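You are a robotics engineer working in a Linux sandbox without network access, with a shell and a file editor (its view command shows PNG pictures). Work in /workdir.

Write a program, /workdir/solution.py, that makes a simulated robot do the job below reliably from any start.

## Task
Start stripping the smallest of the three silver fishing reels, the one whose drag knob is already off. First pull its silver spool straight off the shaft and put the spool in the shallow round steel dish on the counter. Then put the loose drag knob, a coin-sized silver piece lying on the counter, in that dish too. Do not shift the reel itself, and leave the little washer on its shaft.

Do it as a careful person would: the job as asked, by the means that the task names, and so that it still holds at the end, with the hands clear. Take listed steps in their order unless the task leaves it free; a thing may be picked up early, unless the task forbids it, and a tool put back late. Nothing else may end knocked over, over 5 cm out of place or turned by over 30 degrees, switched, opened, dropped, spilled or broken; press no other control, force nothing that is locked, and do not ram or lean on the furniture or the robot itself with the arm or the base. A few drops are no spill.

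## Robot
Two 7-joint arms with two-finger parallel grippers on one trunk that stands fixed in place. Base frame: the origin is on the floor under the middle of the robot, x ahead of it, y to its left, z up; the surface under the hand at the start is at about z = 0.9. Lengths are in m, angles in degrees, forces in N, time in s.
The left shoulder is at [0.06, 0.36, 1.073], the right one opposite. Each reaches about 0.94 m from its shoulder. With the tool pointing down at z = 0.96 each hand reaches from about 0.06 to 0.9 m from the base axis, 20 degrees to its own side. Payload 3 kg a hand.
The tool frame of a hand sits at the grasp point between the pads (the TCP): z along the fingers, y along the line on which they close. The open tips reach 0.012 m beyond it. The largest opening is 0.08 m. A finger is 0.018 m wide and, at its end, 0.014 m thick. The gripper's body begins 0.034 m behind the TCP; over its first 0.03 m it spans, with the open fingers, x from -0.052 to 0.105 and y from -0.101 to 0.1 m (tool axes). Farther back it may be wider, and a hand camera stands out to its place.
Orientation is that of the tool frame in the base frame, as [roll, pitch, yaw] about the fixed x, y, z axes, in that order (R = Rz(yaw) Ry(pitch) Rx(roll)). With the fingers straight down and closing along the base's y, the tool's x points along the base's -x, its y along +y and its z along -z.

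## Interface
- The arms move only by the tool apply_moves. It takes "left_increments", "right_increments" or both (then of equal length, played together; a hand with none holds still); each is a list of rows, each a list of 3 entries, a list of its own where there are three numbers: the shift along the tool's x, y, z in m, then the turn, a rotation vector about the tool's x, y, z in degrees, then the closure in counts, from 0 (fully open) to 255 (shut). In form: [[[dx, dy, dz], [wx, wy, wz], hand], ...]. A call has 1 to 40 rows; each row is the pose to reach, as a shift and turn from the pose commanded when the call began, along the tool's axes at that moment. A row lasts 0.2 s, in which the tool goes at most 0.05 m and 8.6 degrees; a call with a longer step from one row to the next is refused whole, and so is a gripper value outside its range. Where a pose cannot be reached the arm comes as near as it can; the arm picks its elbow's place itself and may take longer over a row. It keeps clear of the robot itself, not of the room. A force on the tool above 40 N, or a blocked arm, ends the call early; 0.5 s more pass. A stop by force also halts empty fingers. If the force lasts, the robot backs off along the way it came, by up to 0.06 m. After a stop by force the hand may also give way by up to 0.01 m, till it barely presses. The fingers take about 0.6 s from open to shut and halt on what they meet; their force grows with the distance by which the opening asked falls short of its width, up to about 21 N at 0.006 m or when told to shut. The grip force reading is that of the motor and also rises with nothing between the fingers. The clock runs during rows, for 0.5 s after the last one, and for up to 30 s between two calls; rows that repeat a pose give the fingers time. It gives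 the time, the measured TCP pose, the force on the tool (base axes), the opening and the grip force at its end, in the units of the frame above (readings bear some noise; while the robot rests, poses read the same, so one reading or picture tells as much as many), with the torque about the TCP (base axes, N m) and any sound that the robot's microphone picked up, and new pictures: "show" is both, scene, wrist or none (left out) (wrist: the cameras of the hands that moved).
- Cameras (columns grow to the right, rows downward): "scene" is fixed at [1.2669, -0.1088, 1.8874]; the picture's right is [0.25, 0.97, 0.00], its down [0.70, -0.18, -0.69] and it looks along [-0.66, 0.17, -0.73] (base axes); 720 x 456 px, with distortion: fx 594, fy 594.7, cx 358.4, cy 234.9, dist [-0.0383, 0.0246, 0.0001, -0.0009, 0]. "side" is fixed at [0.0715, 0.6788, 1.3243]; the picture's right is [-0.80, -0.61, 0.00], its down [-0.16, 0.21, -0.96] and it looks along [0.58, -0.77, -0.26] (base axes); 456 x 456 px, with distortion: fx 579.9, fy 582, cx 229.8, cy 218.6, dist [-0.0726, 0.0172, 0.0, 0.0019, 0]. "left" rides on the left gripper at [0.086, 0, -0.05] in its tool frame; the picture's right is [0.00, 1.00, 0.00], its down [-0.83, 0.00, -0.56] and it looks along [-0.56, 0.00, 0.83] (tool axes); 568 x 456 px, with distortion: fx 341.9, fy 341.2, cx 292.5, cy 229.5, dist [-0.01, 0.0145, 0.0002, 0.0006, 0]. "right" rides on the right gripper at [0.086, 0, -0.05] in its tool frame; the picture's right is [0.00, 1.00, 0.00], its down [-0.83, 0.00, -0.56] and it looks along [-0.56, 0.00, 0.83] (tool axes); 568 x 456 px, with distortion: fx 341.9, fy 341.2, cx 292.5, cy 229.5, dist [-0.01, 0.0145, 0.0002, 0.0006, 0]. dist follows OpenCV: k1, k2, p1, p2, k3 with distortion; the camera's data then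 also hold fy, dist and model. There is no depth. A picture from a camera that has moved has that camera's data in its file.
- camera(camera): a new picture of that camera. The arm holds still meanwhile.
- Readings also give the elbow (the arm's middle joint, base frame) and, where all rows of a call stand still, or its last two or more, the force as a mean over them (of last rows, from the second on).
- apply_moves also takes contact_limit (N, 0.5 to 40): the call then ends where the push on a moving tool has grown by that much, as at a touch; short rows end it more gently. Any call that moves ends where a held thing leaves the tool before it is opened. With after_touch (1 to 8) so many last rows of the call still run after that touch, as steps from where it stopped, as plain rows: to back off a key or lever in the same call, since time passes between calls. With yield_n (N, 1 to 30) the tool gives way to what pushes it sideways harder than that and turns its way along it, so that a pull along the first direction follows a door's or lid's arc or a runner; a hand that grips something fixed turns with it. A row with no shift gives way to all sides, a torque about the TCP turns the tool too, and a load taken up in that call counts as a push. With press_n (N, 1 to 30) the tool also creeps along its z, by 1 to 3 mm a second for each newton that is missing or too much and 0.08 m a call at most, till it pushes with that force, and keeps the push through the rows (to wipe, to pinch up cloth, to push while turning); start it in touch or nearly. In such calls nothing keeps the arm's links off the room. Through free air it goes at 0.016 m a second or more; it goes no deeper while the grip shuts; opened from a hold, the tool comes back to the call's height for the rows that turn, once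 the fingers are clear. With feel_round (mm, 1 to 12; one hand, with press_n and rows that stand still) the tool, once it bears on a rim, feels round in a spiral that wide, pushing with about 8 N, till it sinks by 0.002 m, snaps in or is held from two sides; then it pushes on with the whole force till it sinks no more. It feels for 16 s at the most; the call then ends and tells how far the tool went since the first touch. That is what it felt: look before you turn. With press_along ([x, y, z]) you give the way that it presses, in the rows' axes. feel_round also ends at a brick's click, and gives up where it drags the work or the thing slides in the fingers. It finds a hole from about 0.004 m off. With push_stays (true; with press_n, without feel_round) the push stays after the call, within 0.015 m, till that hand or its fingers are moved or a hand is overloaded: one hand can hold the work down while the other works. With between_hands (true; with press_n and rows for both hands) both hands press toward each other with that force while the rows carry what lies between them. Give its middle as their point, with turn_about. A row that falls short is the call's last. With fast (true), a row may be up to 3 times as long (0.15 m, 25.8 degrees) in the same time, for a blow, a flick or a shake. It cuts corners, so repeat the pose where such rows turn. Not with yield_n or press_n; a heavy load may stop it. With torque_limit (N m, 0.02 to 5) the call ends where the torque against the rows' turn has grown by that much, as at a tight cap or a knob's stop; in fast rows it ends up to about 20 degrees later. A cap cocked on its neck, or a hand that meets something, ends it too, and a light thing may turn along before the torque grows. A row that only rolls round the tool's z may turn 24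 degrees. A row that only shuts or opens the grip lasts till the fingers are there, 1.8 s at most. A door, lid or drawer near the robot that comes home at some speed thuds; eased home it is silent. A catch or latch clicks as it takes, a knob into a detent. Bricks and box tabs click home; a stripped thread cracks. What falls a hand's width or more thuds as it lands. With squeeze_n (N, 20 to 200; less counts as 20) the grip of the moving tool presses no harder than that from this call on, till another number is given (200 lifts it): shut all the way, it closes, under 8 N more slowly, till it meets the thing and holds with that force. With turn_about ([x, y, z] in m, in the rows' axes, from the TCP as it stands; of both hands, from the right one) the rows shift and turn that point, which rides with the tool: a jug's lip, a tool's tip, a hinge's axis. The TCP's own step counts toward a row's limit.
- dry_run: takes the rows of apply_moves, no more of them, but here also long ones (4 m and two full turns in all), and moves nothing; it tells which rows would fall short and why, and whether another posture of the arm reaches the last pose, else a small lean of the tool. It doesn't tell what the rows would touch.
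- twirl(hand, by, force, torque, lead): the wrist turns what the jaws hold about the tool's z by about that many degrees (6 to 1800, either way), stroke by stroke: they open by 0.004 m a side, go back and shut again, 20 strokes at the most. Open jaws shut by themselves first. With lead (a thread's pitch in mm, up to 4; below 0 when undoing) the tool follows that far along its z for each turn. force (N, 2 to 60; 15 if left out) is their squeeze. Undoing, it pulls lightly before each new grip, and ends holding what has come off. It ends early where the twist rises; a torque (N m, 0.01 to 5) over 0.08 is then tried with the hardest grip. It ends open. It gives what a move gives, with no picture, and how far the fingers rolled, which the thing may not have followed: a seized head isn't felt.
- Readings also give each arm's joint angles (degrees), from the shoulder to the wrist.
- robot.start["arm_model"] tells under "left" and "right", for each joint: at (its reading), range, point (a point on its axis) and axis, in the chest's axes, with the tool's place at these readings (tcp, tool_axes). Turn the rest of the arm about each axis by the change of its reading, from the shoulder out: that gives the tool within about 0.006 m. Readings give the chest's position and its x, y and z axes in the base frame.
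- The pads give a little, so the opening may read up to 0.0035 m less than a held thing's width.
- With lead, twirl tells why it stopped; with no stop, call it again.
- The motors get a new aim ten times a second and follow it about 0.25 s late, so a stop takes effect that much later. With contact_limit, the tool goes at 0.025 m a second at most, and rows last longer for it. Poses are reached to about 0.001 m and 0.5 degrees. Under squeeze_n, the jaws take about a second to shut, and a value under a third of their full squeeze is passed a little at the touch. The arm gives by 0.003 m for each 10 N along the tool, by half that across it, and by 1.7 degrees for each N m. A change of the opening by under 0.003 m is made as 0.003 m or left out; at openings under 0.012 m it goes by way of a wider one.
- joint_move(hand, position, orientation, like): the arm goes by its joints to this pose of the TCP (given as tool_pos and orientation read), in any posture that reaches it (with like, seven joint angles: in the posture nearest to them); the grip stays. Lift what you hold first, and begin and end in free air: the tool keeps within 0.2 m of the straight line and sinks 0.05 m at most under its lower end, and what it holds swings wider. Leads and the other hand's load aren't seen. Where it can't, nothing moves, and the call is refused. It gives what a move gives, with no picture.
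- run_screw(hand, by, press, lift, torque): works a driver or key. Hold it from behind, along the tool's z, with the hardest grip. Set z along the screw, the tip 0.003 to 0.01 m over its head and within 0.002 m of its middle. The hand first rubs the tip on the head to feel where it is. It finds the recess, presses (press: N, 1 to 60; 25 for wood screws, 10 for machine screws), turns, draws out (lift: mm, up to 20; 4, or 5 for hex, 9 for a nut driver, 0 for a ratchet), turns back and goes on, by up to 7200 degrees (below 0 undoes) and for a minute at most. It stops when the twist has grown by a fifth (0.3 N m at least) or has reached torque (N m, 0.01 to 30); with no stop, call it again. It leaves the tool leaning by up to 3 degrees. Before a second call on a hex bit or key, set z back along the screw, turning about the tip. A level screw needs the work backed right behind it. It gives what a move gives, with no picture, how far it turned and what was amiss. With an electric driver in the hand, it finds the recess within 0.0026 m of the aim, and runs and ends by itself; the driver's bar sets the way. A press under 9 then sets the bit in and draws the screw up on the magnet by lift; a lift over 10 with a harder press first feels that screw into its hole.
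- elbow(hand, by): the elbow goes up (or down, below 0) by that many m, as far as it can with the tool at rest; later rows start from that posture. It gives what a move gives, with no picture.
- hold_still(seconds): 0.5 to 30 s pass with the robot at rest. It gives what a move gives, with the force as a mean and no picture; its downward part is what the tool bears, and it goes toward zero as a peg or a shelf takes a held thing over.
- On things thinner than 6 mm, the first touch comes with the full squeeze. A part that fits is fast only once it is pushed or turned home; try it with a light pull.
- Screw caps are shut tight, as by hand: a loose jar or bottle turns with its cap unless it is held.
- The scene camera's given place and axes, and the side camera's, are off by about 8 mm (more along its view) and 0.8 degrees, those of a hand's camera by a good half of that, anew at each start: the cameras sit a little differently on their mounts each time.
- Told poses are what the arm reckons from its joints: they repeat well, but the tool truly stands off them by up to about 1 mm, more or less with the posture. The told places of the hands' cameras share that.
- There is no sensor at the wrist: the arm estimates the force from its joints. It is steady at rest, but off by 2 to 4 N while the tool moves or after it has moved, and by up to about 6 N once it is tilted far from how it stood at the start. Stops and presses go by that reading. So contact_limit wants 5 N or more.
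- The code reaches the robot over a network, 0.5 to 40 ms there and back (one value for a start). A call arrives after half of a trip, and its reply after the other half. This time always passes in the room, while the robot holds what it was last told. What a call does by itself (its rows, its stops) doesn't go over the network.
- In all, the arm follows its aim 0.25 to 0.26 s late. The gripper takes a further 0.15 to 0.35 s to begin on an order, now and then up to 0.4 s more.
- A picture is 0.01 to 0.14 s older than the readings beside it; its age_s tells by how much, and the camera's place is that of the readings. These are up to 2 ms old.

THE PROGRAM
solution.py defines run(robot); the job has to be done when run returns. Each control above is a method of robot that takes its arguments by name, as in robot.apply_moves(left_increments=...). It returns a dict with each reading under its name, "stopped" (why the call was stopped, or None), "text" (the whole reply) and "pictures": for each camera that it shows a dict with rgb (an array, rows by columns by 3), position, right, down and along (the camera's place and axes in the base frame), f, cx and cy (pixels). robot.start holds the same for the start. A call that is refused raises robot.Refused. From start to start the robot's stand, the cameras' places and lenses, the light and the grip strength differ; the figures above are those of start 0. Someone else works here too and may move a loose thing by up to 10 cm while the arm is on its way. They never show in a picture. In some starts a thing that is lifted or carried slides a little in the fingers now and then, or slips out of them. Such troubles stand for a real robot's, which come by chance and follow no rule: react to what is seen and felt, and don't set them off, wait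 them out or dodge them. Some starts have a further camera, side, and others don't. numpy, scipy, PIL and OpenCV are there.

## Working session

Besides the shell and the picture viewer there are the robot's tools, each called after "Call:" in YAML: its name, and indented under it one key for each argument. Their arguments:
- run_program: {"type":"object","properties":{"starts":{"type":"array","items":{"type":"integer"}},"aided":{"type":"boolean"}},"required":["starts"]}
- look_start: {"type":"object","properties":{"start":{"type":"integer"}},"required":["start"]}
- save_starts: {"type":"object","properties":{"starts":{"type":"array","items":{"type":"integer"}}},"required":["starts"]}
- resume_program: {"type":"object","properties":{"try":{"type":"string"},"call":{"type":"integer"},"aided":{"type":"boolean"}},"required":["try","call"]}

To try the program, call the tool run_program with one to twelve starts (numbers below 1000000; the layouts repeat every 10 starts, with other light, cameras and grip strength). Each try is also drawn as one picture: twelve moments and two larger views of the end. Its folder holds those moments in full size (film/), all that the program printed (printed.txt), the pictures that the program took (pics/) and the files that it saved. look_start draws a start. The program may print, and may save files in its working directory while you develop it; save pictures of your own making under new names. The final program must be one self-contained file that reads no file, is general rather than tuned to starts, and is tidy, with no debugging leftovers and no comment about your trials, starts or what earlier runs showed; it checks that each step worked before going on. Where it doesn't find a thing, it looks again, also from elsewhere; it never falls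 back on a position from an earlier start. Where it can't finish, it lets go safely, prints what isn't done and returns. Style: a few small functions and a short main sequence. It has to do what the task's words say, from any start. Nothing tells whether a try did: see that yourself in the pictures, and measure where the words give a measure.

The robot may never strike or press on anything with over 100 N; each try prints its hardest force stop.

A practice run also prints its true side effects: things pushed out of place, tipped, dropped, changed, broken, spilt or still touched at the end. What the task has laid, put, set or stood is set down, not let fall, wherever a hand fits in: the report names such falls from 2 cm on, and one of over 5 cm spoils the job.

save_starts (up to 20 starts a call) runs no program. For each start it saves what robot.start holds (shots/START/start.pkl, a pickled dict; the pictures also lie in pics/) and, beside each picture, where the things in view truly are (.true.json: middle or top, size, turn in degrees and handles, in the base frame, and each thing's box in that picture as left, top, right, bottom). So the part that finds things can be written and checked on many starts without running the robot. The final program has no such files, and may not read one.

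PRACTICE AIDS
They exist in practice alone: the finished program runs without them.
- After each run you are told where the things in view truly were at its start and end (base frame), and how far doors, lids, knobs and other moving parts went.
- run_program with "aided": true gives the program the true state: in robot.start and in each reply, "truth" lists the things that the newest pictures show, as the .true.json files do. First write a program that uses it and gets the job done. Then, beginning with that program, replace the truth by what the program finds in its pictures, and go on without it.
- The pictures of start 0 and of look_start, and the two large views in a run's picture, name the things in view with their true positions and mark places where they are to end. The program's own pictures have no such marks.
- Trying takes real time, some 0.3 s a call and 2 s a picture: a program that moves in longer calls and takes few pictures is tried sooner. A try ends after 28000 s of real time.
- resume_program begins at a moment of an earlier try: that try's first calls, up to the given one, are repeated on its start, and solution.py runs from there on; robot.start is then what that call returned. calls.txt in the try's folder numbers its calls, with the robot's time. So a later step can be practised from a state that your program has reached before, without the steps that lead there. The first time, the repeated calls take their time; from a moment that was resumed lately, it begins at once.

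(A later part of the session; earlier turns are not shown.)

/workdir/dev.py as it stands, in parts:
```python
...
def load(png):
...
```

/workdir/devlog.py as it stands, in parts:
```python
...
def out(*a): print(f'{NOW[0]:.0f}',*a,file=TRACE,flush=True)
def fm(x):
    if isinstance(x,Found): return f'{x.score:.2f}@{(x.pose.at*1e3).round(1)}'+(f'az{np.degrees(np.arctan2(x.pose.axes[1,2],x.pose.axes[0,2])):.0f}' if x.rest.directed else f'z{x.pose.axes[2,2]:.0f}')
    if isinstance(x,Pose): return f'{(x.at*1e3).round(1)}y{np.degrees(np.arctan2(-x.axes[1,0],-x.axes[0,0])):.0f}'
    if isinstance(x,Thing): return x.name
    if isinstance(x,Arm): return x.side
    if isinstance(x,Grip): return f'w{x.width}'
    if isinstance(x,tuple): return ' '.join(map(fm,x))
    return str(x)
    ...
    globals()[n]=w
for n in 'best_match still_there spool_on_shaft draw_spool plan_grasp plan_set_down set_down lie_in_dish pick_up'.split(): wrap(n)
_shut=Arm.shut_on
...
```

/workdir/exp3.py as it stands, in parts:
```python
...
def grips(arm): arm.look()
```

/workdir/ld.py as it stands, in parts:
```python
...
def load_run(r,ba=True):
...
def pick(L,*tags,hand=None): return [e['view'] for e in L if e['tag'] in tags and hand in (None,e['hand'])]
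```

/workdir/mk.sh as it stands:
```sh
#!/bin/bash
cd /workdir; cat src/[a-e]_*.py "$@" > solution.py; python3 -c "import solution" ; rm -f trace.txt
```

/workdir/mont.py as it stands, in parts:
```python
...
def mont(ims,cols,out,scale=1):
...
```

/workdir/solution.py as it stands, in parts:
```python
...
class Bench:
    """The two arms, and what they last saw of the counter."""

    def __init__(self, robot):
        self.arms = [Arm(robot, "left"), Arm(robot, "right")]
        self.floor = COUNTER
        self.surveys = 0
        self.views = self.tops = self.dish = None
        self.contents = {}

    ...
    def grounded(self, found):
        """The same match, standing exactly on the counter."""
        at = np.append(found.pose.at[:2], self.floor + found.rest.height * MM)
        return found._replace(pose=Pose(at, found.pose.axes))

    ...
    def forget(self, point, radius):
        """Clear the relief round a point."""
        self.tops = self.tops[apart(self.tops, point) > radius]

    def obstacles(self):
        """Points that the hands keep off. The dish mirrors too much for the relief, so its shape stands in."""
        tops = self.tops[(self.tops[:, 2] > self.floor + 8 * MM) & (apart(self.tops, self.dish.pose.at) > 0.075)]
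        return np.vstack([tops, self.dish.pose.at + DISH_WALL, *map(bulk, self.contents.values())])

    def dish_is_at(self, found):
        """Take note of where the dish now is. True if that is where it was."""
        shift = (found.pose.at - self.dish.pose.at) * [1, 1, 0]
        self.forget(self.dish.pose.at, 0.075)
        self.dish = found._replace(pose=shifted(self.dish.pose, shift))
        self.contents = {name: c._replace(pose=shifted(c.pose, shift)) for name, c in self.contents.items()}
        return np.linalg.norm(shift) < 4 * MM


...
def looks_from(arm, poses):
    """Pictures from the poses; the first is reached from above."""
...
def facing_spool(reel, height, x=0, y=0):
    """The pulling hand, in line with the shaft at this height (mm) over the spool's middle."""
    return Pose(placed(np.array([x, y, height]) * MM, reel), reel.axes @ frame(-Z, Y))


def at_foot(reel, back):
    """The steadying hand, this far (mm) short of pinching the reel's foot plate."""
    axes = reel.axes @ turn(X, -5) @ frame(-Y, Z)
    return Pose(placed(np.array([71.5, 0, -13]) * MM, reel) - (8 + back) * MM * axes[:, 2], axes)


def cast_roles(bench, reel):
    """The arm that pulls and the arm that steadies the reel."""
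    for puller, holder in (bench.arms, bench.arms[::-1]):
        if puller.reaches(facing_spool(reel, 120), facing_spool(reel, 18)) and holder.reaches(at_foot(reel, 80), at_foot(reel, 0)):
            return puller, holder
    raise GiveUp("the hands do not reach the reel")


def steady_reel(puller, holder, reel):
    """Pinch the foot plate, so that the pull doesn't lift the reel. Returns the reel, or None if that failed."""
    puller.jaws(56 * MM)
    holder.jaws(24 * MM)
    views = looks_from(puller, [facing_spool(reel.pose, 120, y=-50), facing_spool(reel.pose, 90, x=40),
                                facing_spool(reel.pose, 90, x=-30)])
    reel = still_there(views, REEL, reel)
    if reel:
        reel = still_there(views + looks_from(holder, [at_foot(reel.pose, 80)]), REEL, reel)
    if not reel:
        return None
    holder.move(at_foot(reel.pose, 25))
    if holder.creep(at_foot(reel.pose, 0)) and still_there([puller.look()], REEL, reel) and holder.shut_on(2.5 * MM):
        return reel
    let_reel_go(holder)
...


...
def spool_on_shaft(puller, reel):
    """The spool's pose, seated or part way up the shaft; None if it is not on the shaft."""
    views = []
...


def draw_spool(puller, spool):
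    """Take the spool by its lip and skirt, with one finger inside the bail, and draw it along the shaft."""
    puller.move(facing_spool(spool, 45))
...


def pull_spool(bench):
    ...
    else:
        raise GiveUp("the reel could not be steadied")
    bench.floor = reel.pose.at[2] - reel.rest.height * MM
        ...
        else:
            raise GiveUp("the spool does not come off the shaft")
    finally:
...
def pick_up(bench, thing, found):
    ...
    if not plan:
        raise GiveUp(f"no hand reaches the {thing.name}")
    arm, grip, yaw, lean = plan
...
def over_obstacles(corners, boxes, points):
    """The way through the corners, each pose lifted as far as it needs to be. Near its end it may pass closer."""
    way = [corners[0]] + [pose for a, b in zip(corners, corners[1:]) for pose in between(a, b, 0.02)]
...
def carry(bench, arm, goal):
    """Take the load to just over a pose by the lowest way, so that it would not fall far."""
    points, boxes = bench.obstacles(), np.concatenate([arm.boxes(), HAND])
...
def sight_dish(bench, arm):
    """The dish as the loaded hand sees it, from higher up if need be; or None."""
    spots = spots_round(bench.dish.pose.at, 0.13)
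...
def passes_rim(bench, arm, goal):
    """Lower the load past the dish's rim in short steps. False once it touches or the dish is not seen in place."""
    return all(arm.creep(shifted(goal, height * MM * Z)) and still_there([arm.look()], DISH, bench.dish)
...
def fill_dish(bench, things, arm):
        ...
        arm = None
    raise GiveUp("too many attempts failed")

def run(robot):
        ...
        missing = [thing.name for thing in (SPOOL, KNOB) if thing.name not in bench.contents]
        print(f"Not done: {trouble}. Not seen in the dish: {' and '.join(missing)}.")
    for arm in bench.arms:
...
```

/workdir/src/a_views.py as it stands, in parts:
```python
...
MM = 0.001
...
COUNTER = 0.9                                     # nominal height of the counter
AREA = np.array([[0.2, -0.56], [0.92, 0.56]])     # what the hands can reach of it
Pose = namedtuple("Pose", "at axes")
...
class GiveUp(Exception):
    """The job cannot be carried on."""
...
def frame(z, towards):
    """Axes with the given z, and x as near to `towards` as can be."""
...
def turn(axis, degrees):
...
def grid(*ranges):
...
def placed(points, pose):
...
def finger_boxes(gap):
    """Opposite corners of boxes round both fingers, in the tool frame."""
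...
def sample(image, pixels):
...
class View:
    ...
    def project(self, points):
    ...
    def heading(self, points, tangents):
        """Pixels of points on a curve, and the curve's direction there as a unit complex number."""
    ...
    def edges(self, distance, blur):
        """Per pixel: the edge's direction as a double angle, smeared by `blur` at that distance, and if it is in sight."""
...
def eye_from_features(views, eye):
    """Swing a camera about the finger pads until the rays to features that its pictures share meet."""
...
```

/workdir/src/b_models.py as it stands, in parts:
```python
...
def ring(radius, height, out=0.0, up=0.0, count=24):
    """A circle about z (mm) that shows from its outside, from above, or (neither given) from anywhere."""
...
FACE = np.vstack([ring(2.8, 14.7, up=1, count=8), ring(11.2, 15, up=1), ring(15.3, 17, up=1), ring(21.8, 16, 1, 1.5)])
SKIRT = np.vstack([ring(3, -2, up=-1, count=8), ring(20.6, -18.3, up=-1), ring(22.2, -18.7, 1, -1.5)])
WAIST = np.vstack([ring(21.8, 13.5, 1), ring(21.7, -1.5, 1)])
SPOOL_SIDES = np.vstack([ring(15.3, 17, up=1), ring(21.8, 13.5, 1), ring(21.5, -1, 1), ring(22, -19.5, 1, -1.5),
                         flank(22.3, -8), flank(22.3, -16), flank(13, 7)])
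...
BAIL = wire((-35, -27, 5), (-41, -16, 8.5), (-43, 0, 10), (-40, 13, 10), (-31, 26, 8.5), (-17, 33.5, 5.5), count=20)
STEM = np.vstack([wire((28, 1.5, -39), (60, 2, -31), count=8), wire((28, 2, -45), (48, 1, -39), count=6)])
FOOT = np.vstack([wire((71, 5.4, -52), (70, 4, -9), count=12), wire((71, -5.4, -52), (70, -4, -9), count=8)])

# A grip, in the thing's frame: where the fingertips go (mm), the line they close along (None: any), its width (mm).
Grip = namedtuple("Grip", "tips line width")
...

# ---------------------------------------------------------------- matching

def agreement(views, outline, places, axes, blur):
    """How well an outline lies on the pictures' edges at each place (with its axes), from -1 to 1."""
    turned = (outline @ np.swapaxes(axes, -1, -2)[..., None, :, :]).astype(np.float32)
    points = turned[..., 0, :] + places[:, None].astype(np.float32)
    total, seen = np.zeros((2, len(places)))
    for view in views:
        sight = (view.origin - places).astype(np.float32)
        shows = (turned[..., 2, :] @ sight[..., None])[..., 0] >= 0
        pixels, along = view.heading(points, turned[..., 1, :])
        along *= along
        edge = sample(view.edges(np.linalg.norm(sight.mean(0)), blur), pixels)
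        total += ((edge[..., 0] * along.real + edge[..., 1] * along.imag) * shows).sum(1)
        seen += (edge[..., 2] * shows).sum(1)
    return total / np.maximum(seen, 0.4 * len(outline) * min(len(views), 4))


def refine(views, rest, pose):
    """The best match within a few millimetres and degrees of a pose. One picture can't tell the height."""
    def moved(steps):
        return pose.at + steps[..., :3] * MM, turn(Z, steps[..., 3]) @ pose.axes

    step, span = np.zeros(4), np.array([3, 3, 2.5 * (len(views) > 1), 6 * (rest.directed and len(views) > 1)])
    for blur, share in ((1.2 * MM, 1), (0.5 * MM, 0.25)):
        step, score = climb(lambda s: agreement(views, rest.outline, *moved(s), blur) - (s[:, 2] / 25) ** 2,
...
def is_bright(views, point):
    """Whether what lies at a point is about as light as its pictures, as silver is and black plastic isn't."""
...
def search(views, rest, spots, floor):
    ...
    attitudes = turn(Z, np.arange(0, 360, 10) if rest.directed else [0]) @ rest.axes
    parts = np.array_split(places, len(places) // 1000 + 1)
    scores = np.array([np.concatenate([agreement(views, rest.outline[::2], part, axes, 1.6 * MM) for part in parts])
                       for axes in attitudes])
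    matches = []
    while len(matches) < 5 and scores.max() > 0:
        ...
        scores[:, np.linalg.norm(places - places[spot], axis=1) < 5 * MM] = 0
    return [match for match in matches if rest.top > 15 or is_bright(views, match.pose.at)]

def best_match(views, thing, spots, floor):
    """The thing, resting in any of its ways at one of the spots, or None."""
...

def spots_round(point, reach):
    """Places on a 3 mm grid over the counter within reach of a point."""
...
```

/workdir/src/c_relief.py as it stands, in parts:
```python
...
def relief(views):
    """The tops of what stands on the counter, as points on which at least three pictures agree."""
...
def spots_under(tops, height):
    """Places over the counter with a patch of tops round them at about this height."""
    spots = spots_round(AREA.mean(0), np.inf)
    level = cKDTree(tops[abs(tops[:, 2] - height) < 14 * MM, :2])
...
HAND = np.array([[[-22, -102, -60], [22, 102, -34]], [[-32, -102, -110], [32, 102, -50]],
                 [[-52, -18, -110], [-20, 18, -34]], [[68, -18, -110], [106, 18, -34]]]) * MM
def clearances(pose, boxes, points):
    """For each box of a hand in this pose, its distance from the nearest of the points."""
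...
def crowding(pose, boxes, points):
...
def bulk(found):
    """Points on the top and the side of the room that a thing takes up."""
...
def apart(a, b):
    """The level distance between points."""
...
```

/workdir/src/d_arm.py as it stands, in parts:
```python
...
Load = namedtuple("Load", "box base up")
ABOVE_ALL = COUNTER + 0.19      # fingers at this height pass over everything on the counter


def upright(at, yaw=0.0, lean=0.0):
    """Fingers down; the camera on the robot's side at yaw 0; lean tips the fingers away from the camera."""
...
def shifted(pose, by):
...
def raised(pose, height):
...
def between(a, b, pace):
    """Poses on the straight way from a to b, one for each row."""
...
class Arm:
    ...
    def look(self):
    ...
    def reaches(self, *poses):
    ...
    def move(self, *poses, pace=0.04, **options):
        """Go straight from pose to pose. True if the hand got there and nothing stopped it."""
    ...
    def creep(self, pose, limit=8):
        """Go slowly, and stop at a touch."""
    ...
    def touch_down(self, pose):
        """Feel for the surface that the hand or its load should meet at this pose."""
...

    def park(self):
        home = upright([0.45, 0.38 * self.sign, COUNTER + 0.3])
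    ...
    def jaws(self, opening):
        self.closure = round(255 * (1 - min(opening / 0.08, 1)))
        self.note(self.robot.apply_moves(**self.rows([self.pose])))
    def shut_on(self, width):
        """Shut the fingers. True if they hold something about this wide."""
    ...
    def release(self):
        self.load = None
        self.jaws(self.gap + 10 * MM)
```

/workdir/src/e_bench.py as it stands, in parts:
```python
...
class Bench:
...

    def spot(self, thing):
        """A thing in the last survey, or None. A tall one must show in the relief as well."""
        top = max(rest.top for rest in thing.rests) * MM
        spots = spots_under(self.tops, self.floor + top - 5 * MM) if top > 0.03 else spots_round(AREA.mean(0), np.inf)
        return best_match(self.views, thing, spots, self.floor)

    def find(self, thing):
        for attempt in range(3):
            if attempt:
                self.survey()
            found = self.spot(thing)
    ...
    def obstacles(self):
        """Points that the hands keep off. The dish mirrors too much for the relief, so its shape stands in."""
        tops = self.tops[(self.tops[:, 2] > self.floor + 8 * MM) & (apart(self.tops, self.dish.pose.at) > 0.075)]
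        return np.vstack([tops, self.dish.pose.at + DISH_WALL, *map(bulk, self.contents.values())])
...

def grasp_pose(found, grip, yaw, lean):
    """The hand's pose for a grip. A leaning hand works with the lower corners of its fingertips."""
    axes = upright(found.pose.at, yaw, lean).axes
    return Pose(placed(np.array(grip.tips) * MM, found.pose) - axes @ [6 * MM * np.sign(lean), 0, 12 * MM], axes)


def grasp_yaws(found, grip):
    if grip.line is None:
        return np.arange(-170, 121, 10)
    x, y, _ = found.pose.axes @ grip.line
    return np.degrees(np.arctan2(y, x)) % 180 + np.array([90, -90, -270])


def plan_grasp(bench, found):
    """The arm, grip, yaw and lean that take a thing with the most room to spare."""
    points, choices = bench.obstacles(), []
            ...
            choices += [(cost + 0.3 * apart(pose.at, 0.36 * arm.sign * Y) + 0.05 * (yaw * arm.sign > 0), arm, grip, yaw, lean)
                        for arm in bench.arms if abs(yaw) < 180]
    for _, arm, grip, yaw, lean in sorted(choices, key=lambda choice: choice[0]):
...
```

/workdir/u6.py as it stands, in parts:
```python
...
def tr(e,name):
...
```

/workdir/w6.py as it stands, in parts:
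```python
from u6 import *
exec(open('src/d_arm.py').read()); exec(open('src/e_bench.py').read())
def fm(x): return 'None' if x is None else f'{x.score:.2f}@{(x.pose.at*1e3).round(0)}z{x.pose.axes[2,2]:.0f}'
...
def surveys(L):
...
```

```bash
cd /workdir; python3 - <<'E'
p='src/b_models.py'; s=open(p).read()
old=s[s.index("# A grip, in the thing's frame"):s.index("# ---------------------------------------------------------------- matching")]
new='''KNOB_TOP = np.vstack([ring(13.6, 3.3, count=32), ring(13.3, 0, 1)])
KNOB_BOTTOM = np.vstack([ring(13.4, 0, count=32), ring(13.6, 3.3, 1), ring(2.4, 0, count=8)])

# A grip on a thing at yaw 0: where the fingertips go (mm, from the counter under its origin),
# the bearings of the lines they may close along, and the thing's width there (mm).
Grip = namedtuple("Grip", "tips bearings width")
# A way to rest on the counter: the origin's height (mm), the axes at yaw 0, whether yaw shows,
# the radius and the top (mm) of the room taken up, and the grips.
Rest = namedtuple("Rest", "outline height axes directed radius top grips")
Thing = namedtuple("Thing", "name least_score rests")
Found = namedtuple("Found", "score pose rest")

LEVEL, OVERTURNED, ANY_WAY = np.eye(3), turn(X, 180), range(0, 180, 10)
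DISH = Thing("dish", 0.4, [
    Rest(np.vstack([ring(63, 18, count=32), ring(56.5, 18, count=32), ring(49.2, 2)]), 0, LEVEL, False, 63, 20, [])])
DISH_WALL = np.vstack([ring(r, h, count=72) for r, h in ((52, 9), (56, 19), (63, 20))])[:, 0]
DISH_FLOOR, DISH_FLOOR_RADIUS = 4 * MM, 50 * MM
REEL = Thing("knobless reel", 0.3, [
    Rest(np.vstack([FACE, ring(22, -1.5, 1, count=16), BAIL, STEM, FOOT]), 62, turn(Y, 40) @ turn(Z, 77), True, 23, 82, [])])
SPOOL = Thing("spool", 0.24, [
    Rest(np.vstack([FACE, WAIST, ring(22.2, -19, 1)]), 19, LEVEL, False, 23, 38, [Grip((0, 0, 13), ANY_WAY, 43)]),
    Rest(np.vstack([SKIRT, WAIST, ring(21.6, 17, 1)]), 19, OVERTURNED, False, 23, 38, [Grip((0, 0, 13), ANY_WAY, 43)]),
    Rest(SPOOL_SIDES, 22, turn(Y, 91), True, 26, 45, [Grip((-10, 0, 10), [90], 44), Grip((0, 0, 28), [0], 38)])])
KNOB = Thing("drag knob", 0.4, [
    Rest(KNOB_TOP, 0, LEVEL, False, 14, 12, [Grip((0, 0, 0), ANY_WAY, 27)]),
    Rest(KNOB_BOTTOM, 12, OVERTURNED, False, 14, 12, [Grip((0, 0, 0), ANY_WAY, 27)]),
    Rest(KNOB_BOTTOM, 11, turn(X, 145), True, 14, 19, [Grip((0, -1, 0), [0], 27)])])


'''
s=s.replace(old,new)
s=s.replace("if rest.top > 15 or is_bright(","if rest.radius > 15 or is_bright(")
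s=s.replace('''    parts = np.array_split(places, len(places) // 1000 + 1)
    scores = np.array([np.concatenate([agreement(views, rest.outline[::2], part, axes, 1.6 * MM) for part in parts])
                       for axes in attitudes])
''','''    scores = np.array([scan(views, rest.outline[::2], places, axes, 1.6 * MM) for axes in attitudes])
''')
s=s.replace('''def refine(views''','''def scan(views, outline, places, axes, blur):
    """The agreement at very many places."""
    parts = np.array_split(places, len(places) // 1000 + 1)
    return np.concatenate([agreement(views, outline, part, axes, blur) for part in parts])


def refine(views''')
s=s.replace('''def spots_round(point, reach):''','''def spots_round(point=AREA[0], reach=np.inf):''')
s+='''

def spots_like_disc(views, radius, height):
    """The places over the counter that look most like a disc of this radius (mm) at about this height."""
    spots = spots_round()
    scores = scan(views, ring(radius, 0, count=16), np.insert(spots, 2, height, 1), LEVEL, 2.5 * MM)
    return spots[np.sort(np.argsort(scores)[-1500:])]
'''
open(p,'w').write(s)
p='src/c_relief.py'; s=open(p).read()
s=s.replace("spots_round(AREA.mean(0), np.inf)","spots_round()"); open(p,'w').write(s)
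p='src/e_bench.py'; s=open(p).read()
old=s[s.index("    def spot(self, thing):"):s.index("    def find(self, thing):")]
new='''    def spot(self, thing):
        """A thing in the last survey, or None. A tall one must show in the relief as well."""
        top = max(rest.top for rest in thing.rests) * MM
        if top > 0.03:
            spots = spots_under(self.tops, self.floor + top - 5 * MM)
        else:
            spots = spots_like_disc(self.views, thing.rests[0].radius - 1, self.floor + 7 * MM)
        return best_match(self.views, thing, spots, self.floor)

'''
s=s.replace(old,new).replace("spots_round(AREA.mean(0), np.inf)","spots_round()")
old=s[s.index("def grasp_pose("):s.index("def plan_grasp")]
new='''def grasp_pose(found, grip, yaw, lean):
    """The hand's pose for a grip. A leaning hand works with the lower corners of its fingertips."""
    tips = found.pose.at + (found.pose.axes @ found.rest.axes.T @ grip.tips - found.rest.height * Z) * MM
    axes = upright(tips, yaw, lean).axes
    return Pose(tips - axes @ [6 * MM * np.sign(lean), 0, 12 * MM], axes)


def grasp_yaws(found, grip):
    """The hand's yaws for a grip, as far as the wrist turns."""
    x, y, _ = found.pose.axes @ found.rest.axes.T @ X
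    yaws = (np.degrees(np.arctan2(y, x)) + np.add.outer(grip.bearings, [90, 270]).ravel() + 180) % 360 - 180
    return yaws[yaws < 135]


'''
s=s.replace(old,new).replace("for arm in bench.arms if abs(yaw) < 180]","for arm in bench.arms]")
open(p,'w').write(s)
E
cat > w8.py <<'E'
from w6 import *
AREA[0,1]=-0.65
for r,k,ba in (('runs/016_start3',0,True),('runs/012_start2',1,True),('runs/013_start3',4,True),('runs/012_start0',0,True)):
    L=load_run(r,ba); V=surveys(L)[k]; t0=time.time()
    print(r,top(V,KNOB,spots_like_disc(V,13,0.907),n=5),round(time.time()-t0))
    if '016' in r:
        F=pick(L,'flipped')
        for sub in (F[:3],F[6:9],F[2:3],F[8:9]): print('  ',top(sub,KNOB,spots_round(np.array([.335,-.595]),0.02),0.9,3))
    if '012_start0' in r:
        tops=relief(V); n=tops[(apart(tops,np.array([.69,-.05,0]))<0.08)]
        g=np.full((41,41),'  ',object)
        for p in n: g[int((p[0]-.61)/.004),int((p[1]+.13)/.004)]='%2d'%max(round((p[2]-.9)*1e3),-9)
        print('\n'.join(''.join(x) for x in g[8:32,:36]))
E
python3 w8.py
```

```text
runs/016_start3 0.67@[898.  95. 910.]z-1 | 0.66@[900. 293. 910.]z-1 | 0.62@[901. 407. 911.]z-1 | 0.60@[901. 377. 910.]z-1 | 0.28@[537. 491. 901.]z1 6
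   0.64@[ 335. -595.  912.]z-1 | 0.58@[ 335. -595.  912.]z-1 | 0.56@[ 334. -595.  906.]z1
   0.66@[ 334. -595.  912.]z-1 | 0.60@[ 334. -595.  912.]z-1 | 0.57@[ 335. -597.  906.]z1
   0.60@[ 335. -595.  912.]z-1 | 0.44@[ 340. -592.  911.]z-1 | 0.31@[ 326. -597.  900.]z1
   0.65@[ 334. -595.  912.]z-1 | 0.47@[ 335. -596.  911.]z-1 | 0.35@[ 340. -606.  900.]z1
runs/012_start2 0.52@[ 458. -237.  899.]z1 | 0.32@[731. -93. 899.]z1 | 0.29@[ 626. -292.  910.]z-1 6
runs/013_start3 0.58@[900. 416. 909.]z-1 | 0.57@[900. 436. 909.]z-1 | 0.54@[363. -49. 902.]z1 | 0.29@[ 539. -501.  913.]z-1 6
runs/012_start0 0.71@[897. 103. 910.]z-1 | 0.62@[707. -15. 899.]z1 | 0.62@[897. 430. 910.]z-1 | 0.61@[898. 372. 909.]z-1 | 0.56@[ 923. -522.  909.]z-1 6
                                                                        
                 4 4                                                    
               4 4 4 4 4 8                                              
             0 4 4 8 8 8 81212 8                                        
             4 8 8 8 8 812121212 8                                      
           0 8 8 8 8 81212121212 8 8 4                                  
           8 8 8 8 81212121212 8 8 8 8 8                                
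         4 8 8 8 8 81212121212 8 8 8 8 8                                
         4 8 8 8 8 81212121212 8 8 8 8 8                                
         8 8 8 8 8 8121212121212 8 8 8 8 4                              
         8 8 8 8 8 8121212121212 8 8 8 8 8                              
         8 8 8 8 8 8 8 8 81212 8 8 8 8 8 8         8 8 4 8 8 8 8        
           8 8 8 8 8 8 8 8 8 8 8 8 8 8 8         4 8 8 8 8 8 8 8 8      
           4 8 8 8 8 8 8 8 8 8 8 8 8 8 4         8 8 8 8 8 8 8 8 8      
             4 4 8 8 8 8 8 8 8 8 8 8 4           8 8 8 8 8 8 8 8 8 8    
                     4 8 8 8 8 8 8 4             8 8 8 8 8 8 8 8 8 8    
                                                 8 8 8 8 8 8 8 8 8      
                                                 8 8 8 8 8 8 8 8 8      
                                                 4 8 8 8 8 8 8 8        
                                                     8 8 8 8            
                                                                        
                                                                        
                                                                        
                                                                        
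```

```bash
cd /workdir; cat > w9.py <<'E'
from w6 import *
L=load_run('runs/012_start0'); V=surveys(L)[0]; ims=[]
for c in ([.897,.103,.91],[.897,.430,.91]):
    c=np.array(c); n=0
    for v in V:
        u=v.project(c)
        if sample(v.clear,u[None])[0]>0.5 and n<3:
            n+=1; im=v.rgb[...,::-1].copy()
            for p in v.project(c+ring(13.4,0)[:,0]): cv2.circle(im,tuple(p.round().astype(int)),0,(0,0,255))
            ims.append(cv2.resize(cv2.getRectSubPix(im,(100,100),tuple(map(float,u))),(260,260),interpolation=cv2.INTER_CUBIC))
    print(sum(sample(v.clear,v.project(c)[None])[0]>0.5 for v in V), agreement(V,KNOB_BOTTOM,c[None],OVERTURNED,0.5*MM),[round(float(agreement([v],KNOB_BOTTOM,c[None],OVERTURNED,0.5*MM)[0]),2) for v in V])
mont(ims,6,'v/a.png')
E
python3 w9.py
```

```text
9 [0.05] [0.0, 0.0, 0.01, 0.07, 0.0, 0.05, 0.03, 0.04, 0.07, 0.0, 0.0, 0.0, 0.0, 0.12, 0.0, 0.0, 0.0, 0.06, 0.03, 0.0]
6 [0.05] [-0.02, -0.01, -0.03, 0.17, 0.0, 0.0, 0.14, 0.0, 0.09, 0.0, 0.0, 0.0, 0.0, 0.0, 0.0, 0.0, 0.0, 0.0, 0.0, 0.0]
```

View /workdir/v/a.png

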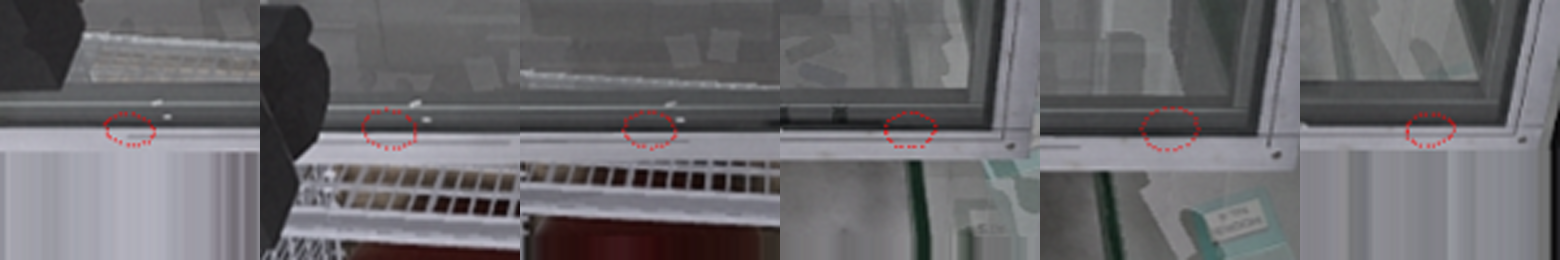

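```bash
cd /workdir; python3 - <<'E'
p='src/b_models.py'; s=open(p).read()
old=s[s.index("def agreement("):s.index("def scan(")]
new='''def agreement(views, outline, places, axes, blur):
    """How well an outline lies on the pictures' edges at each place (with its axes), from -1 to 1.

    The outline's mean direction doesn't count, or plain parallel lines would match.
    """
    turned = (outline @ np.swapaxes(axes, -1, -2)[..., None, :, :]).astype(np.float32)
    points = turned[..., 0, :] + places[:, None].astype(np.float32)
    total, seen = np.zeros((2, len(places)))
    for view in views:
        sight = (view.origin - places).astype(np.float32)
        shows = (turned[..., 2, :] @ sight[..., None])[..., 0] >= 0
        pixels, along = view.heading(points, turned[..., 1, :])
        edge = sample(view.edges(np.linalg.norm(sight.mean(0)), blur), pixels) * shows[..., None]
        along *= along
        count = edge[..., 2].sum(1) + 1e-3
        mean = (along * edge[..., 2]).sum(1) / count
        along -= mean[:, None]
        total += (edge[..., 0] * along.real + edge[..., 1] * along.imag).sum(1)
        seen += count * (1 - abs(mean) ** 2)
    return total / np.maximum(seen, 0.35 * len(outline) * min(len(views), 4))


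'''
s=s.replace(old,new); open(p,'w').write(s)
p='src/e_bench.py'; s=open(p).read()
s=s.replace("self.tops[:, 2] > self.floor + 8 * MM","self.tops[:, 2] > self.floor + 6 * MM"); open(p,'w').write(s)
E
cat > w10.py <<'E'
from w6 import *
for r,k in (('runs/012_start0',0),('runs/012_start0',1),('runs/013_start3',4),('runs/015_start4',0),('runs/015_start4',1)):
    L=load_run(r); V=surveys(L)[k]; t0=time.time(); tops=relief(V); print(r,k)
    print('  dish',top(V,DISH,spots_round(),n=2)); print('  knob',top(V,KNOB,spots_like_disc(V,13,0.907),n=3))
    print('  reel',top(V,REEL,spots_under(tops,0.977)))
    if k: print('  spool',top(V,SPOOL,spots_under(tops,0.94),n=4),round(time.time()-t0))
    del L,V
L=load_run('runs/010_start9'); V=surveys(L)[-1]; print('lying',len(V),top(V,SPOOL,spots_under(relief(V),0.94),n=4))
V=pick(L,'spool'); print([fm(refine([v],SPOOL.rests[2],Pose(np.array([.51,.092,.922]),turn(Z,125)@turn(Y,91))))[:4] for v in V])
for r in ('runs/013_start2','runs/013_start3','runs/015_start4'):
    L=load_run(r); o=[]
    for e in L:
        t=tr(e,'parts dish')
        if t and e['tag'] in('sight_dish','<genexpr>'): o.append(f"{e['p'][2]*1e3:.0f}:{refine([e['view']],DISH.rests[0],Pose(np.r_[t['centre'][:2],.9],LEVEL)).score:.2f}")
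    print(r,*o)
    V=pick(L,'lie_in_dish')[-4:]; c=np.r_[tr([e for e in L if e['tag']=='lie_in_dish'][-1],'parts dish')['centre']]
    print('  in dish',top(V,KNOB,spots_round(c,0.04),0.904),'//',top(V,SPOOL,spots_round(c,0.04),0.904), '//',fm(refine(V,DISH.rests[0],Pose(np.r_[c[:2],.9],LEVEL))))
E
python3 w10.py
```

```text
Still running in the background as job /tmp/bash_jobs.1000/635de2406a6e (pid 3588).
```

```bash
cat /tmp/bash_jobs.1000/635de2406a6e/stdout /tmp/bash_jobs.1000/635de2406a6e/stderr
```

```text
runs/012_start0 0
  dish 0.76@[ 423. -100.  899.]z1
  knob 0.62@[707. -15. 899.]z1 | 0.37@[705. -15. 907.]z-1 | 0.33@[682. -92. 900.]z1
  reel 0.46@[671.  81. 961.]z1
runs/012_start0 1
  dish 0.75@[ 423. -100.  900.]z1
  knob 0.60@[706. -15. 900.]z1 | 0.32@[510. 486. 908.]z-1 | 0.32@[534. 490. 899.]z1
  reel 0.24@[ 708. -191.  964.]z1
  spool 0.51@[610. 107. 917.]z-1 | 0.30@[610. 107. 921.]z1 | 0.19@[642. 315. 921.]z-1 | 0.18@[585. 342. 924.]z-0 41
runs/013_start3 4
  dish 0.73@[363. -73. 899.]z1
  knob 0.53@[363. -49. 903.]z1 | 0.34@[ 540. -502.  913.]z-1 | 0.33@[535. 490. 900.]z1
  reel 0.22@[ 708. -191.  965.]z1
  spool 0.54@[364. -95. 922.]z1 | 0.47@[364. -95. 919.]z-1 | 0.20@[542. 312. 922.]z-0 | 0.19@[540. 338. 923.]z-0 40
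runs/015_start4 0
  dish 0.71@[473. -50. 899.]z1
  knob 0.63@[757.  35. 898.]z1 | 0.37@[733. -43. 898.]z1
  reel 0.46@[722. 131. 961.]z1
runs/015_start4 1
  dish 0.72@[467. -43. 899.]z1
  knob 0.62@[758.  35. 898.]z1 | 0.33@[733. -43. 899.]z1 | 0.28@[584. 540. 898.]z1
  reel 0.26@[ 758. -141.  964.]z1 | 0.20@[668. 394. 963.]z1
  spool 0.52@[459. -29. 922.]z1 | 0.42@[459. -29. 919.]z-1 | 0.21@[643. 393. 922.]z-0 38
lying 20 0.33@[509.  94. 920.]z-0 | 0.19@[639. 317. 918.]z-1 | 0.17@[ 586. -298.  916.]z-1 | 0.16@[637. 308. 918.]z1
['0.30', '0.40', '0.31', '0.35', '0.38', '0.28', '0.43']
runs/013_start2 967:0.61 961:0.61 955:0.63 950:0.58 957:0.62 937:0.45 930:0.41 925:0.34 958:0.60 936:0.45 931:0.43 924:0.34
  in dish 0.59@[ 485. -119.  904.]z1 | 0.35@[454. -66. 917.]z-1 | 0.35@[ 490. -125.  914.]z-1 // 0.61@[463. -82. 923.]z1 | 0.44@[463. -83. 920.]z-1 | 0.18@[464. -83. 926.]z-0 // 0.62@[473. -99. 900.]z1
runs/013_start3 968:0.63 961:0.60 956:0.61 949:0.56 942:0.54 935:0.51 930:0.45 923:0.33
  in dish 0.29@[364. -82. 915.]z-1 | 0.29@[364. -81. 918.]z-1 | 0.26@[364. -80. 905.]z1 // 0.56@[364. -94. 923.]z1 | 0.36@[364. -94. 920.]z-1 | 0.14@[ 365. -106.  926.]z-0 // 0.61@[364. -73. 900.]z1
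runs/015_start4 956:0.52 950:0.53 944:0.55
  in dish 0.32@[469. -18. 916.]z-1 | 0.30@[469. -17. 918.]z-1 | 0.27@[471. -15. 907.]z1 // 0.63@[459. -28. 923.]z1 | 0.42@[459. -28. 920.]z-1 | 0.17@[459. -27. 926.]z-0 // 0.56@[468. -43. 900.]z1
```

```bash
cd /workdir; cat > src/e_bench.py <<'E'


# ---------------------------------------------------------------- the counter as a whole

class Bench:
    """The two arms, and what they last saw of the counter."""

    def __init__(self, robot):
        self.arms = [Arm(robot, "left"), Arm(robot, "right")]
        self.floor = COUNTER
        self.surveys = 0
        self.views = self.tops = self.dish = None
        self.contents = {}

    def survey(self):
        """Picture the whole counter with both hands, from other sides each time. True if the dish shows."""
        for arm in self.arms:
            arm.park()
            arm.jaws(OPEN)
        self.views = [view for arm in self.arms for view in self.sweep(arm, yaw=(0, 30, 60)[self.surveys % 3])]
        self.surveys += 1
        self.tops = relief(self.views)
        dish = best_match(self.views, DISH, spots_round(), self.floor)
        if dish:
            self.dish, self.contents = self.grounded(dish), {}
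        return bool(dish)

    def sweep(self, arm, yaw):
        views = []
        for x, y in zip(itertools.cycle((0.55, 0.66, 0.48, 0.60, 0.40)), np.linspace(0.38, 0.02, 10)):
            arm.move(upright([x, y * arm.sign, COUNTER + 0.29], -yaw * arm.sign, -12))
            views.append(arm.look())
        arm.park()
        if not self.surveys:
            arm.eye = eye_from_features(views, arm.eye)
        return views

    def spot(self, thing):
        """A thing in the last survey, or None. A tall one must show in the relief as well."""
        top = max(rest.top for rest in thing.rests) * MM
        if top > 0.03:
            spots = spots_under(self.tops, self.floor + top - 5 * MM)
        else:
            spots = spots_like_disc(self.views, thing.rests[0].radius - 1, self.floor + 7 * MM)
        return best_match(self.views, thing, spots, self.floor)

    def first_outside(self, things):
        """Survey, and return the first of the things that is not in the dish with its match, or None."""
        for _ in range(3):
            missing = DISH
            for thing in things if self.survey() else ():
                missing, found = thing, self.spot(thing)
                if not found:
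                    break
                if apart(found.pose.at, self.dish.pose.at) > DISH_FLOOR_RADIUS + (8 - found.rest.radius) * MM:
                    return thing, found
                self.contents[thing.name] = found
            if len(self.contents) == len(things):
                return None
        raise GiveUp(f"the {missing.name} was not found")

    def grounded(self, found):
        """The same match, standing exactly on the counter."""
        at = np.append(found.pose.at[:2], self.floor + found.rest.height * MM)
        return found._replace(pose=Pose(at, found.pose.axes))

    def forget(self, point, radius):
        """Clear the relief round a point."""
        self.tops = self.tops[apart(self.tops, point) > radius]

    def obstacles(self):
        """Points that the hands keep off. The dish mirrors too much for the relief, so its shape stands in."""
        tops = self.tops[(self.tops[:, 2] > self.floor + 6 * MM) & (apart(self.tops, self.dish.pose.at) > 0.075)]
        return np.vstack([tops, self.dish.pose.at + DISH_WALL, *map(bulk, self.contents.values())])

    def dish_is_at(self, found):
        """Take note of where the dish now is. True if that is where it was."""
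        shift = (found.pose.at - self.dish.pose.at) * [1, 1, 0]
        self.forget(self.dish.pose.at, 0.075)
        self.dish = found._replace(pose=shifted(self.dish.pose, shift))
        self.contents = {name: c._replace(pose=shifted(c.pose, shift)) for name, c in self.contents.items()}
        return np.linalg.norm(shift) < 4 * MM


def still_there(views, thing, found, share=0.8):
    """The thing matched anew, if it shows where it was with this share of its least score; else None."""
    again = refine(views, found.rest, found.pose)
    stayed = apart(again.pose.at, found.pose.at) < 5 * MM
    return again if stayed and again.score >= share * thing.least_score else None


# ---------------------------------------------------------------- pulling the spool

def facing_spool(reel, height, x=0, y=0):
    """The pulling hand, in line with the shaft at this height (mm) over the spool's middle."""
    return Pose(placed(np.array([x, y, height]) * MM, reel), reel.axes @ frame(-Z, Y))


def at_foot(reel, back):
    """The steadying hand, this far (mm) short of pinching the reel's foot plate."""
    axes = reel.axes @ turn(X, -5) @ frame(-Y, Z)
    return Pose(placed(np.array([71.5, 0, -13]) * MM, reel) - (8 + back) * MM * axes[:, 2], axes)


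def cast_roles(bench, reel):
    """The arm that pulls and the arm that steadies the reel."""
    for puller, holder in (bench.arms, bench.arms[::-1]):
        if (puller.reaches(facing_spool(reel, 120), facing_spool(reel, 7))
                and holder.reaches(at_foot(reel, 80), at_foot(reel, 0))):
            return puller, holder
    raise GiveUp("the hands do not reach the reel")


def steady_reel(puller, holder, reel):
    """Pinch the foot plate, so that the pull doesn't lift the reel. Returns the reel, or None if that failed."""
    puller.jaws(56 * MM)
    holder.jaws(24 * MM)
    views = puller.looks_from(facing_spool(reel.pose, 120, y=-50), facing_spool(reel.pose, 90, x=40),
                              facing_spool(reel.pose, 90, x=-30))
    reel = still_there(views, REEL, reel)
    reel = reel and still_there(views + holder.looks_from(at_foot(reel.pose, 80)), REEL, reel)
    if not reel:
        return None
    if (holder.move(at_foot(reel.pose, 25)) and holder.creep(at_foot(reel.pose, 0))
            and still_there([puller.look()], REEL, reel) and holder.shut_on(2.5 * MM)):
        return reel
    let_reel_go(holder)
    return None


def let_reel_go(holder):
    holder.jaws(20 * MM)
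    holder.move(shifted(holder.pose, -0.07 * holder.pose.axes[:, 2]), pace=0.02)
    holder.park()


def take_hold_of_reel(bench):
    """Find the reel and steady it. Returns the pulling arm, the steadying arm and the reel."""
    for _ in range(4):
        _, reel = bench.first_outside([REEL])
        puller, holder = cast_roles(bench, reel.pose)
        reel = steady_reel(puller, holder, reel)
        if reel:
            bench.floor = reel.pose.at[2] - reel.rest.height * MM
            bench.dish = bench.grounded(bench.dish)
            bench.tops = np.vstack([bench.tops, placed(reel.rest.outline[:, 0], reel.pose)])
            return puller, holder, reel.pose
    raise GiveUp("the reel could not be steadied")


def spool_on_shaft(puller, reel):
    """The spool's pose, seated or part way up the shaft; None if it is not on the shaft."""
    views = puller.looks_from(facing_spool(reel, 90, x=-30), facing_spool(reel, 70, x=15), from_above=False)
    places = reel.at + np.outer(np.arange(0, 30) * MM, reel.axes[:, 2])
    place = places[agreement(views, FACE, places, reel.axes, 1.2 * MM).argmax()]
    found = refine(views, SPOOL.rests[0]._replace(outline=FACE), Pose(place, reel.axes))
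    return found.pose if found.score >= REEL.least_score else None


def draw_spool(puller, spool):
    """Take the spool by its lip and skirt, with one finger inside the bail, and draw it along the shaft."""
    if puller.move(facing_spool(spool, 45)) and puller.creep(facing_spool(spool, 26)):
        puller.jaws(49 * MM)
        if puller.creep(facing_spool(spool, 7)) and puller.shut_on(43 * MM):
            puller.load = Load(np.array([[-23, -23, -13], [23, 23, 27]]) * MM, 27 * MM * Z, -Z)
            if puller.creep(facing_spool(spool, 57), limit=20) and puller.load:
                return True
    puller.load = None
    puller.jaws(49 * MM)
    puller.move(facing_spool(spool, 70), pace=0.01)
    return False


def pull_spool(bench):
    """Take the spool off the reel. Returns the arm that pulled; its hand is empty if the spool got away."""
    puller, holder, reel = take_hold_of_reel(bench)
    try:
        for _ in range(4):
            spool = spool_on_shaft(puller, reel)
            if spool is None or draw_spool(puller, spool):
                break
        else:
            raise GiveUp("the spool does not come off the shaft")
    finally:
        let_reel_go(holder)
    if puller.load:
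        aside = placed(np.array([140, 0, 65]) * MM, reel)
        puller.move(Pose(aside, frame(-Z, puller.pose.axes[:, 0] - X)), pace=0.025)
    return puller


# ---------------------------------------------------------------- picking up

def grasp_pose(found, grip, yaw, lean):
    """The hand's pose for a grip. A leaning hand works with the lower corners of its fingertips."""
    tips = found.pose.at + (found.pose.axes @ found.rest.axes.T @ grip.tips - found.rest.height * Z) * MM
    axes = upright(tips, yaw, lean).axes
    return Pose(tips - axes @ [6 * MM * np.sign(lean), 0, 12 * MM], axes)


def grasp_yaws(found, grip):
    """The hand's yaws for a grip, as far as the wrist turns."""
    x, y, _ = found.pose.axes @ found.rest.axes.T @ X
    yaws = (np.degrees(np.arctan2(y, x)) + np.add.outer(grip.bearings, [90, 270]).ravel() + 180) % 360 - 180
    return yaws[yaws < 135]


def plan_grasp(bench, found):
    """The arm, grip, yaw and lean that take a thing with the most room to spare; or None."""
    points, choices = bench.obstacles(), []
    for grip in found.rest.grips:
        boxes = np.concatenate([finger_boxes((grip.width + 12) * MM), HAND])
        for yaw, lean in itertools.product(grasp_yaws(found, grip), (0, 12, -12, -25)):
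            pose = grasp_pose(found, grip, yaw, lean)
            cost = crowding(pose, boxes, points) + abs(lean) / 40 + abs(yaw) / 600
            for arm in bench.arms:
                stretch = 0.3 * apart(pose.at, 0.36 * arm.sign * Y) + 0.05 * (yaw * arm.sign > 0)
                choices.append((cost + stretch, arm, grip, yaw, lean))
    for _, arm, grip, yaw, lean in sorted(choices, key=lambda choice: choice[0]):
        pose = grasp_pose(found, grip, yaw, lean)
        if arm.reaches(raised(pose, ABOVE_ALL), shifted(pose, -5 * MM * Z)):
            return arm, grip, yaw, lean
    return None


def load_of(found, pose):
    """A resting thing as the load of a hand in this pose."""
    base = (found.pose.at - found.rest.height * MM * Z - pose.at) @ pose.axes
    corners = np.vstack([(bulk(found) - pose.at) @ pose.axes, base])
    return Load(np.array([corners.min(0), corners.max(0)]), base, Z @ pose.axes)


def pick_up(bench, thing, found):
    """Pick a thing off the counter. Returns the arm that went for it; its hand is empty if that failed."""
    found = bench.grounded(found)
    bench.forget(found.pose.at, (found.rest.radius + 9) * MM)
    plan = plan_grasp(bench, found)
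    if not plan:
        raise GiveUp(f"no hand reaches the {thing.name}")
    arm, grip, yaw, lean = plan
    arm.jaws((grip.width + 12) * MM)
    pose = grasp_pose(found, grip, yaw, lean)
    high = raised(pose, ABOVE_ALL - 0.03)
    found = still_there(arm.looks_from(shifted(high, -0.05 * X), high, shifted(pose, 0.05 * Z)), thing, found)
    if not found:
        return arm
    found = bench.grounded(found)
    pose = grasp_pose(found, grip, min(grasp_yaws(found, grip), key=lambda other: abs(other - yaw)), lean)
    (arm.creep if grip.tips[2] else arm.touch_down)(pose)
    if arm.pose.at[2] < pose.at[2] + 4 * MM and still_there([arm.look()], thing, found, share=0.6):
        if arm.shut_on(grip.width * MM):
            arm.load = load_of(found, pose)
        else:
            arm.jaws((grip.width + 12) * MM)
    return arm


# ---------------------------------------------------------------- carrying and setting down

def over_obstacles(corners, boxes, points):
    """The way through the corners, each pose lifted as far as it needs to be. Near its end it may pass closer."""
    way = [corners[0]] + [pose for a, b in zip(corners, corners[1:]) for pose in between(a, b, 0.02)]
    lifts = []
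    for pose in way:
        margin = min(2 * MM + 0.1 * apart(pose.at, way[-1].at), 8 * MM)
        lifts.append(next((lift for lift in np.arange(0, 0.15, 4 * MM)
                           if clearances(shifted(pose, lift * Z), boxes, points).min() > margin), 0.15))
    steps = np.arange(len(way))
    lifts = (lifts - 0.015 * (abs(steps[:, None] - steps) - 1).clip(0)).max(1)
    return [shifted(pose, lift * Z) for pose, lift in zip(way, lifts)]


def carry(bench, arm, goal):
    """Take the load to just over a pose by the lowest way, so that it would not fall far."""
    points, boxes = bench.obstacles(), np.concatenate([arm.boxes(), HAND])
    end = shifted(goal, 0.025 * Z)
    start = Pose(np.append(arm.pose.at[:2], end.at[2]), arm.pose.axes)
    detours = [[]] + [[shifted(end, turn(Z, bearing) @ X * 0.09)] for bearing in range(0, 360, 30)]
    ways = [over_obstacles([start, *detour, end], boxes, points) for detour in detours]
    return arm.move(*min(ways, key=lambda way: sum(pose.at[2] - end.at[2] + 0.015 for pose in way)), pace=0.03)


def plan_set_down(bench, arm, spots, spins):
    """The pose that rests the load on one of the spots with room to open the hand, turned by a spin; or None."""
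    points = bench.obstacles()
    boxes = np.concatenate([finger_boxes(arm.gap + RELEASE), HAND, [arm.load.box]])
    level = Rotation.align_vectors(Z, arm.pose.axes @ arm.load.up)[0].as_matrix() @ arm.pose.axes
    choices = []
    for spot, spin in itertools.product(spots, spins):
        axes = turn(Z, spin) @ level
        pose = Pose(spot - axes @ arm.load.base, axes)
        choices.append((crowding(pose, boxes, points) + abs(spin) / 600 + 3 * apart(spot, arm.pose.at), pose))
    return next((pose for _, pose in sorted(choices, key=lambda choice: choice[0])[:60]
                 if arm.reaches(shifted(pose, 0.03 * Z), pose)), None)


def spots_in_dish(bench):
    """Places on the dish's floor, off its middle so that two things fit."""
    radii = (24, 28, 32, 36) if bench.contents else (21,)
    return bench.dish.pose.at + DISH_FLOOR * Z + np.vstack([ring(radius, 0, count=12)[:, 0] for radius in radii])


def sight_dish(bench, arm):
    """The dish as the loaded hand sees it, from higher up if need be; or None."""
    spots = spots_round(bench.dish.pose.at, 0.13)
    for rise in (0, 0.05, 0.07):
        if rise:
            arm.move(shifted(arm.pose, rise * Z), pace=0.02)
        views = [arm.look()]
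        found = still_there(views, DISH, bench.dish, share=1.1) or best_match(views, DISH, spots, bench.floor)
        if found:
            return found
    return None


def passes_rim(bench, arm, goal):
    """Lower the load past the dish's rim in short steps. False once it touches or the dish is not seen in place."""
    return all(arm.creep(shifted(goal, height * MM * Z)) and still_there([arm.look()], DISH, bench.dish)
               for height in (19, 13))


def put_in_dish(bench, arm):
    """Carry the load to the dish, following it if it is moved; lower the load until it touches, and let go."""
    sightings = 0
    for _ in range(6):
        goal = arm.load and plan_set_down(bench, arm, spots_in_dish(bench), range(-90, 91, 15))
        dish = goal and carry(bench, arm, goal) and sight_dish(bench, arm)
        if not (dish and arm.load):
            break
        sightings = sightings + 1 if bench.dish_is_at(dish) else 0
        if sightings and (passes_rim(bench, arm, goal) or sightings > 1):
            arm.touch_down(goal)
            arm.release()
    put_aside(bench, arm)


def put_aside(bench, arm):
    """Put whatever the hand still holds down on a free part of the counter."""
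    if arm.load:
        spots = grid(np.arange(0.35, 0.7, 0.03), np.arange(-0.3, 0.3, 0.03), [bench.floor])
        goal = plan_set_down(bench, arm, spots[apart(spots, bench.dish.pose.at) > 0.12], [0])
        if goal:
            carry(bench, arm, goal)
        arm.touch_down(Pose(np.append(arm.pose.at[:2], bench.floor + arm.load.base[2]), arm.pose.axes))
        arm.release()


# ---------------------------------------------------------------- the job

def fill_dish(bench, things, arm):
    """Get the things into the dish in their order; `arm` may hold the first. Each survey checks the last step."""
    for _ in range(12):
        put_in_dish(bench, arm)
        outside = bench.first_outside(things)
        if not outside:
            return
        arm = pick_up(bench, *outside)
    raise GiveUp("too many attempts failed")


def run(robot):
    bench = Bench(robot)
    try:
        fill_dish(bench, [SPOOL, KNOB], pull_spool(bench))
    except (GiveUp, robot.Refused) as trouble:
        for arm in bench.arms:
            put_aside(bench, arm)
        missing = [thing.name for thing in (SPOOL, KNOB) if thing.name not in bench.contents]
        print(f"Not done: {trouble}. Not seen in the dish: {' and '.join(missing)}.")
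    for arm in bench.arms:
        arm.park()
E
python3 - <<'E'
p='/workdir/src/e_bench.py'; s=open(p).read()
s=s.replace('''        if goal:
            carry(bench, arm, goal)
        arm.touch_down(Pose(np.append(arm.pose.at[:2], bench.floor + arm.load.base[2]), arm.pose.axes))
        arm.release()
''','''        height = bench.floor - (arm.pose.axes @ arm.load.base)[2]
        arm.touch_down(goal if goal and carry(bench, arm, goal) else arm.pose._replace(at=np.append(arm.pose.at[:2], height)))
        arm.release()
''')
open(p,'w').write(s)
p='/workdir/src/d_arm.py'; s=open(p).read()
s=s.replace("everything on the counter\n","everything on the counter\nOPEN, RELEASE = 0.08, 0.009     # the widest opening, and how much wider a hand opens to let go\n")
s=s.replace("opening / 0.08","opening / OPEN").replace("self.jaws(self.gap + 10 * MM)","self.jaws(self.gap + RELEASE)")
s=s.replace('''    def park(self):''','''    def looks_from(self, *poses, from_above=True):
        views = []
        for pose in poses:
            (self.travel if from_above and not views else self.move)(pose)
            views.append(self.look())
        return views

    def park(self):''')
open(p,'w').write(s)
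p='/workdir/src/b_models.py'; s=open(p).read()
s=s.replace('Thing("spool", 0.24','Thing("spool", 0.25').replace('Thing("drag knob", 0.4,','Thing("drag knob", 0.42,'); open(p,'w').write(s)
s=open('/workdir/devlog.py').read()
s=s.replace("plan_set_down set_down lie_in_dish pick_up","plan_set_down pick_up")
s=s.replace("def fm(x):","np.set_printoptions(suppress=True)\ndef fm(x):")
open('/workdir/devlog.py','w').write(s)
E
./mk.sh devlog.py; cat > tr.sh <<'E'
#!/bin/bash
for r in "$@"; do echo "== $r"; grep -v "still_there knobless reel . 0\|still_there dish 1 0\|best_match dish 20 0\|pick_up\|spool_on_shaft \[\|draw_spool True\|shut right 0.00" runs/$r/trace.txt | python3 -c "
import sys,re
o=[]
for l in sys.stdin:
    l=l.strip()
    if 'carry z' in l: z=eval(l[l.index('['):]); l=l[:l.index('[')]+f'{min(z)}-{max(z)} end{z[-4:]} n{len(z)}'
    l=re.sub(r'(\d\d)\.\d?',r'\1',l).replace('best_match','B').replace('still_there','S').replace('drag ','').replace('knobless ','').replace('plan_','').replace('  ',' ')
    o.append(l[:95])
print('; '.join(o))"; cat runs/$r/printed.txt; done
E
chmod +x tr.sh
```

```text
(no output)
```

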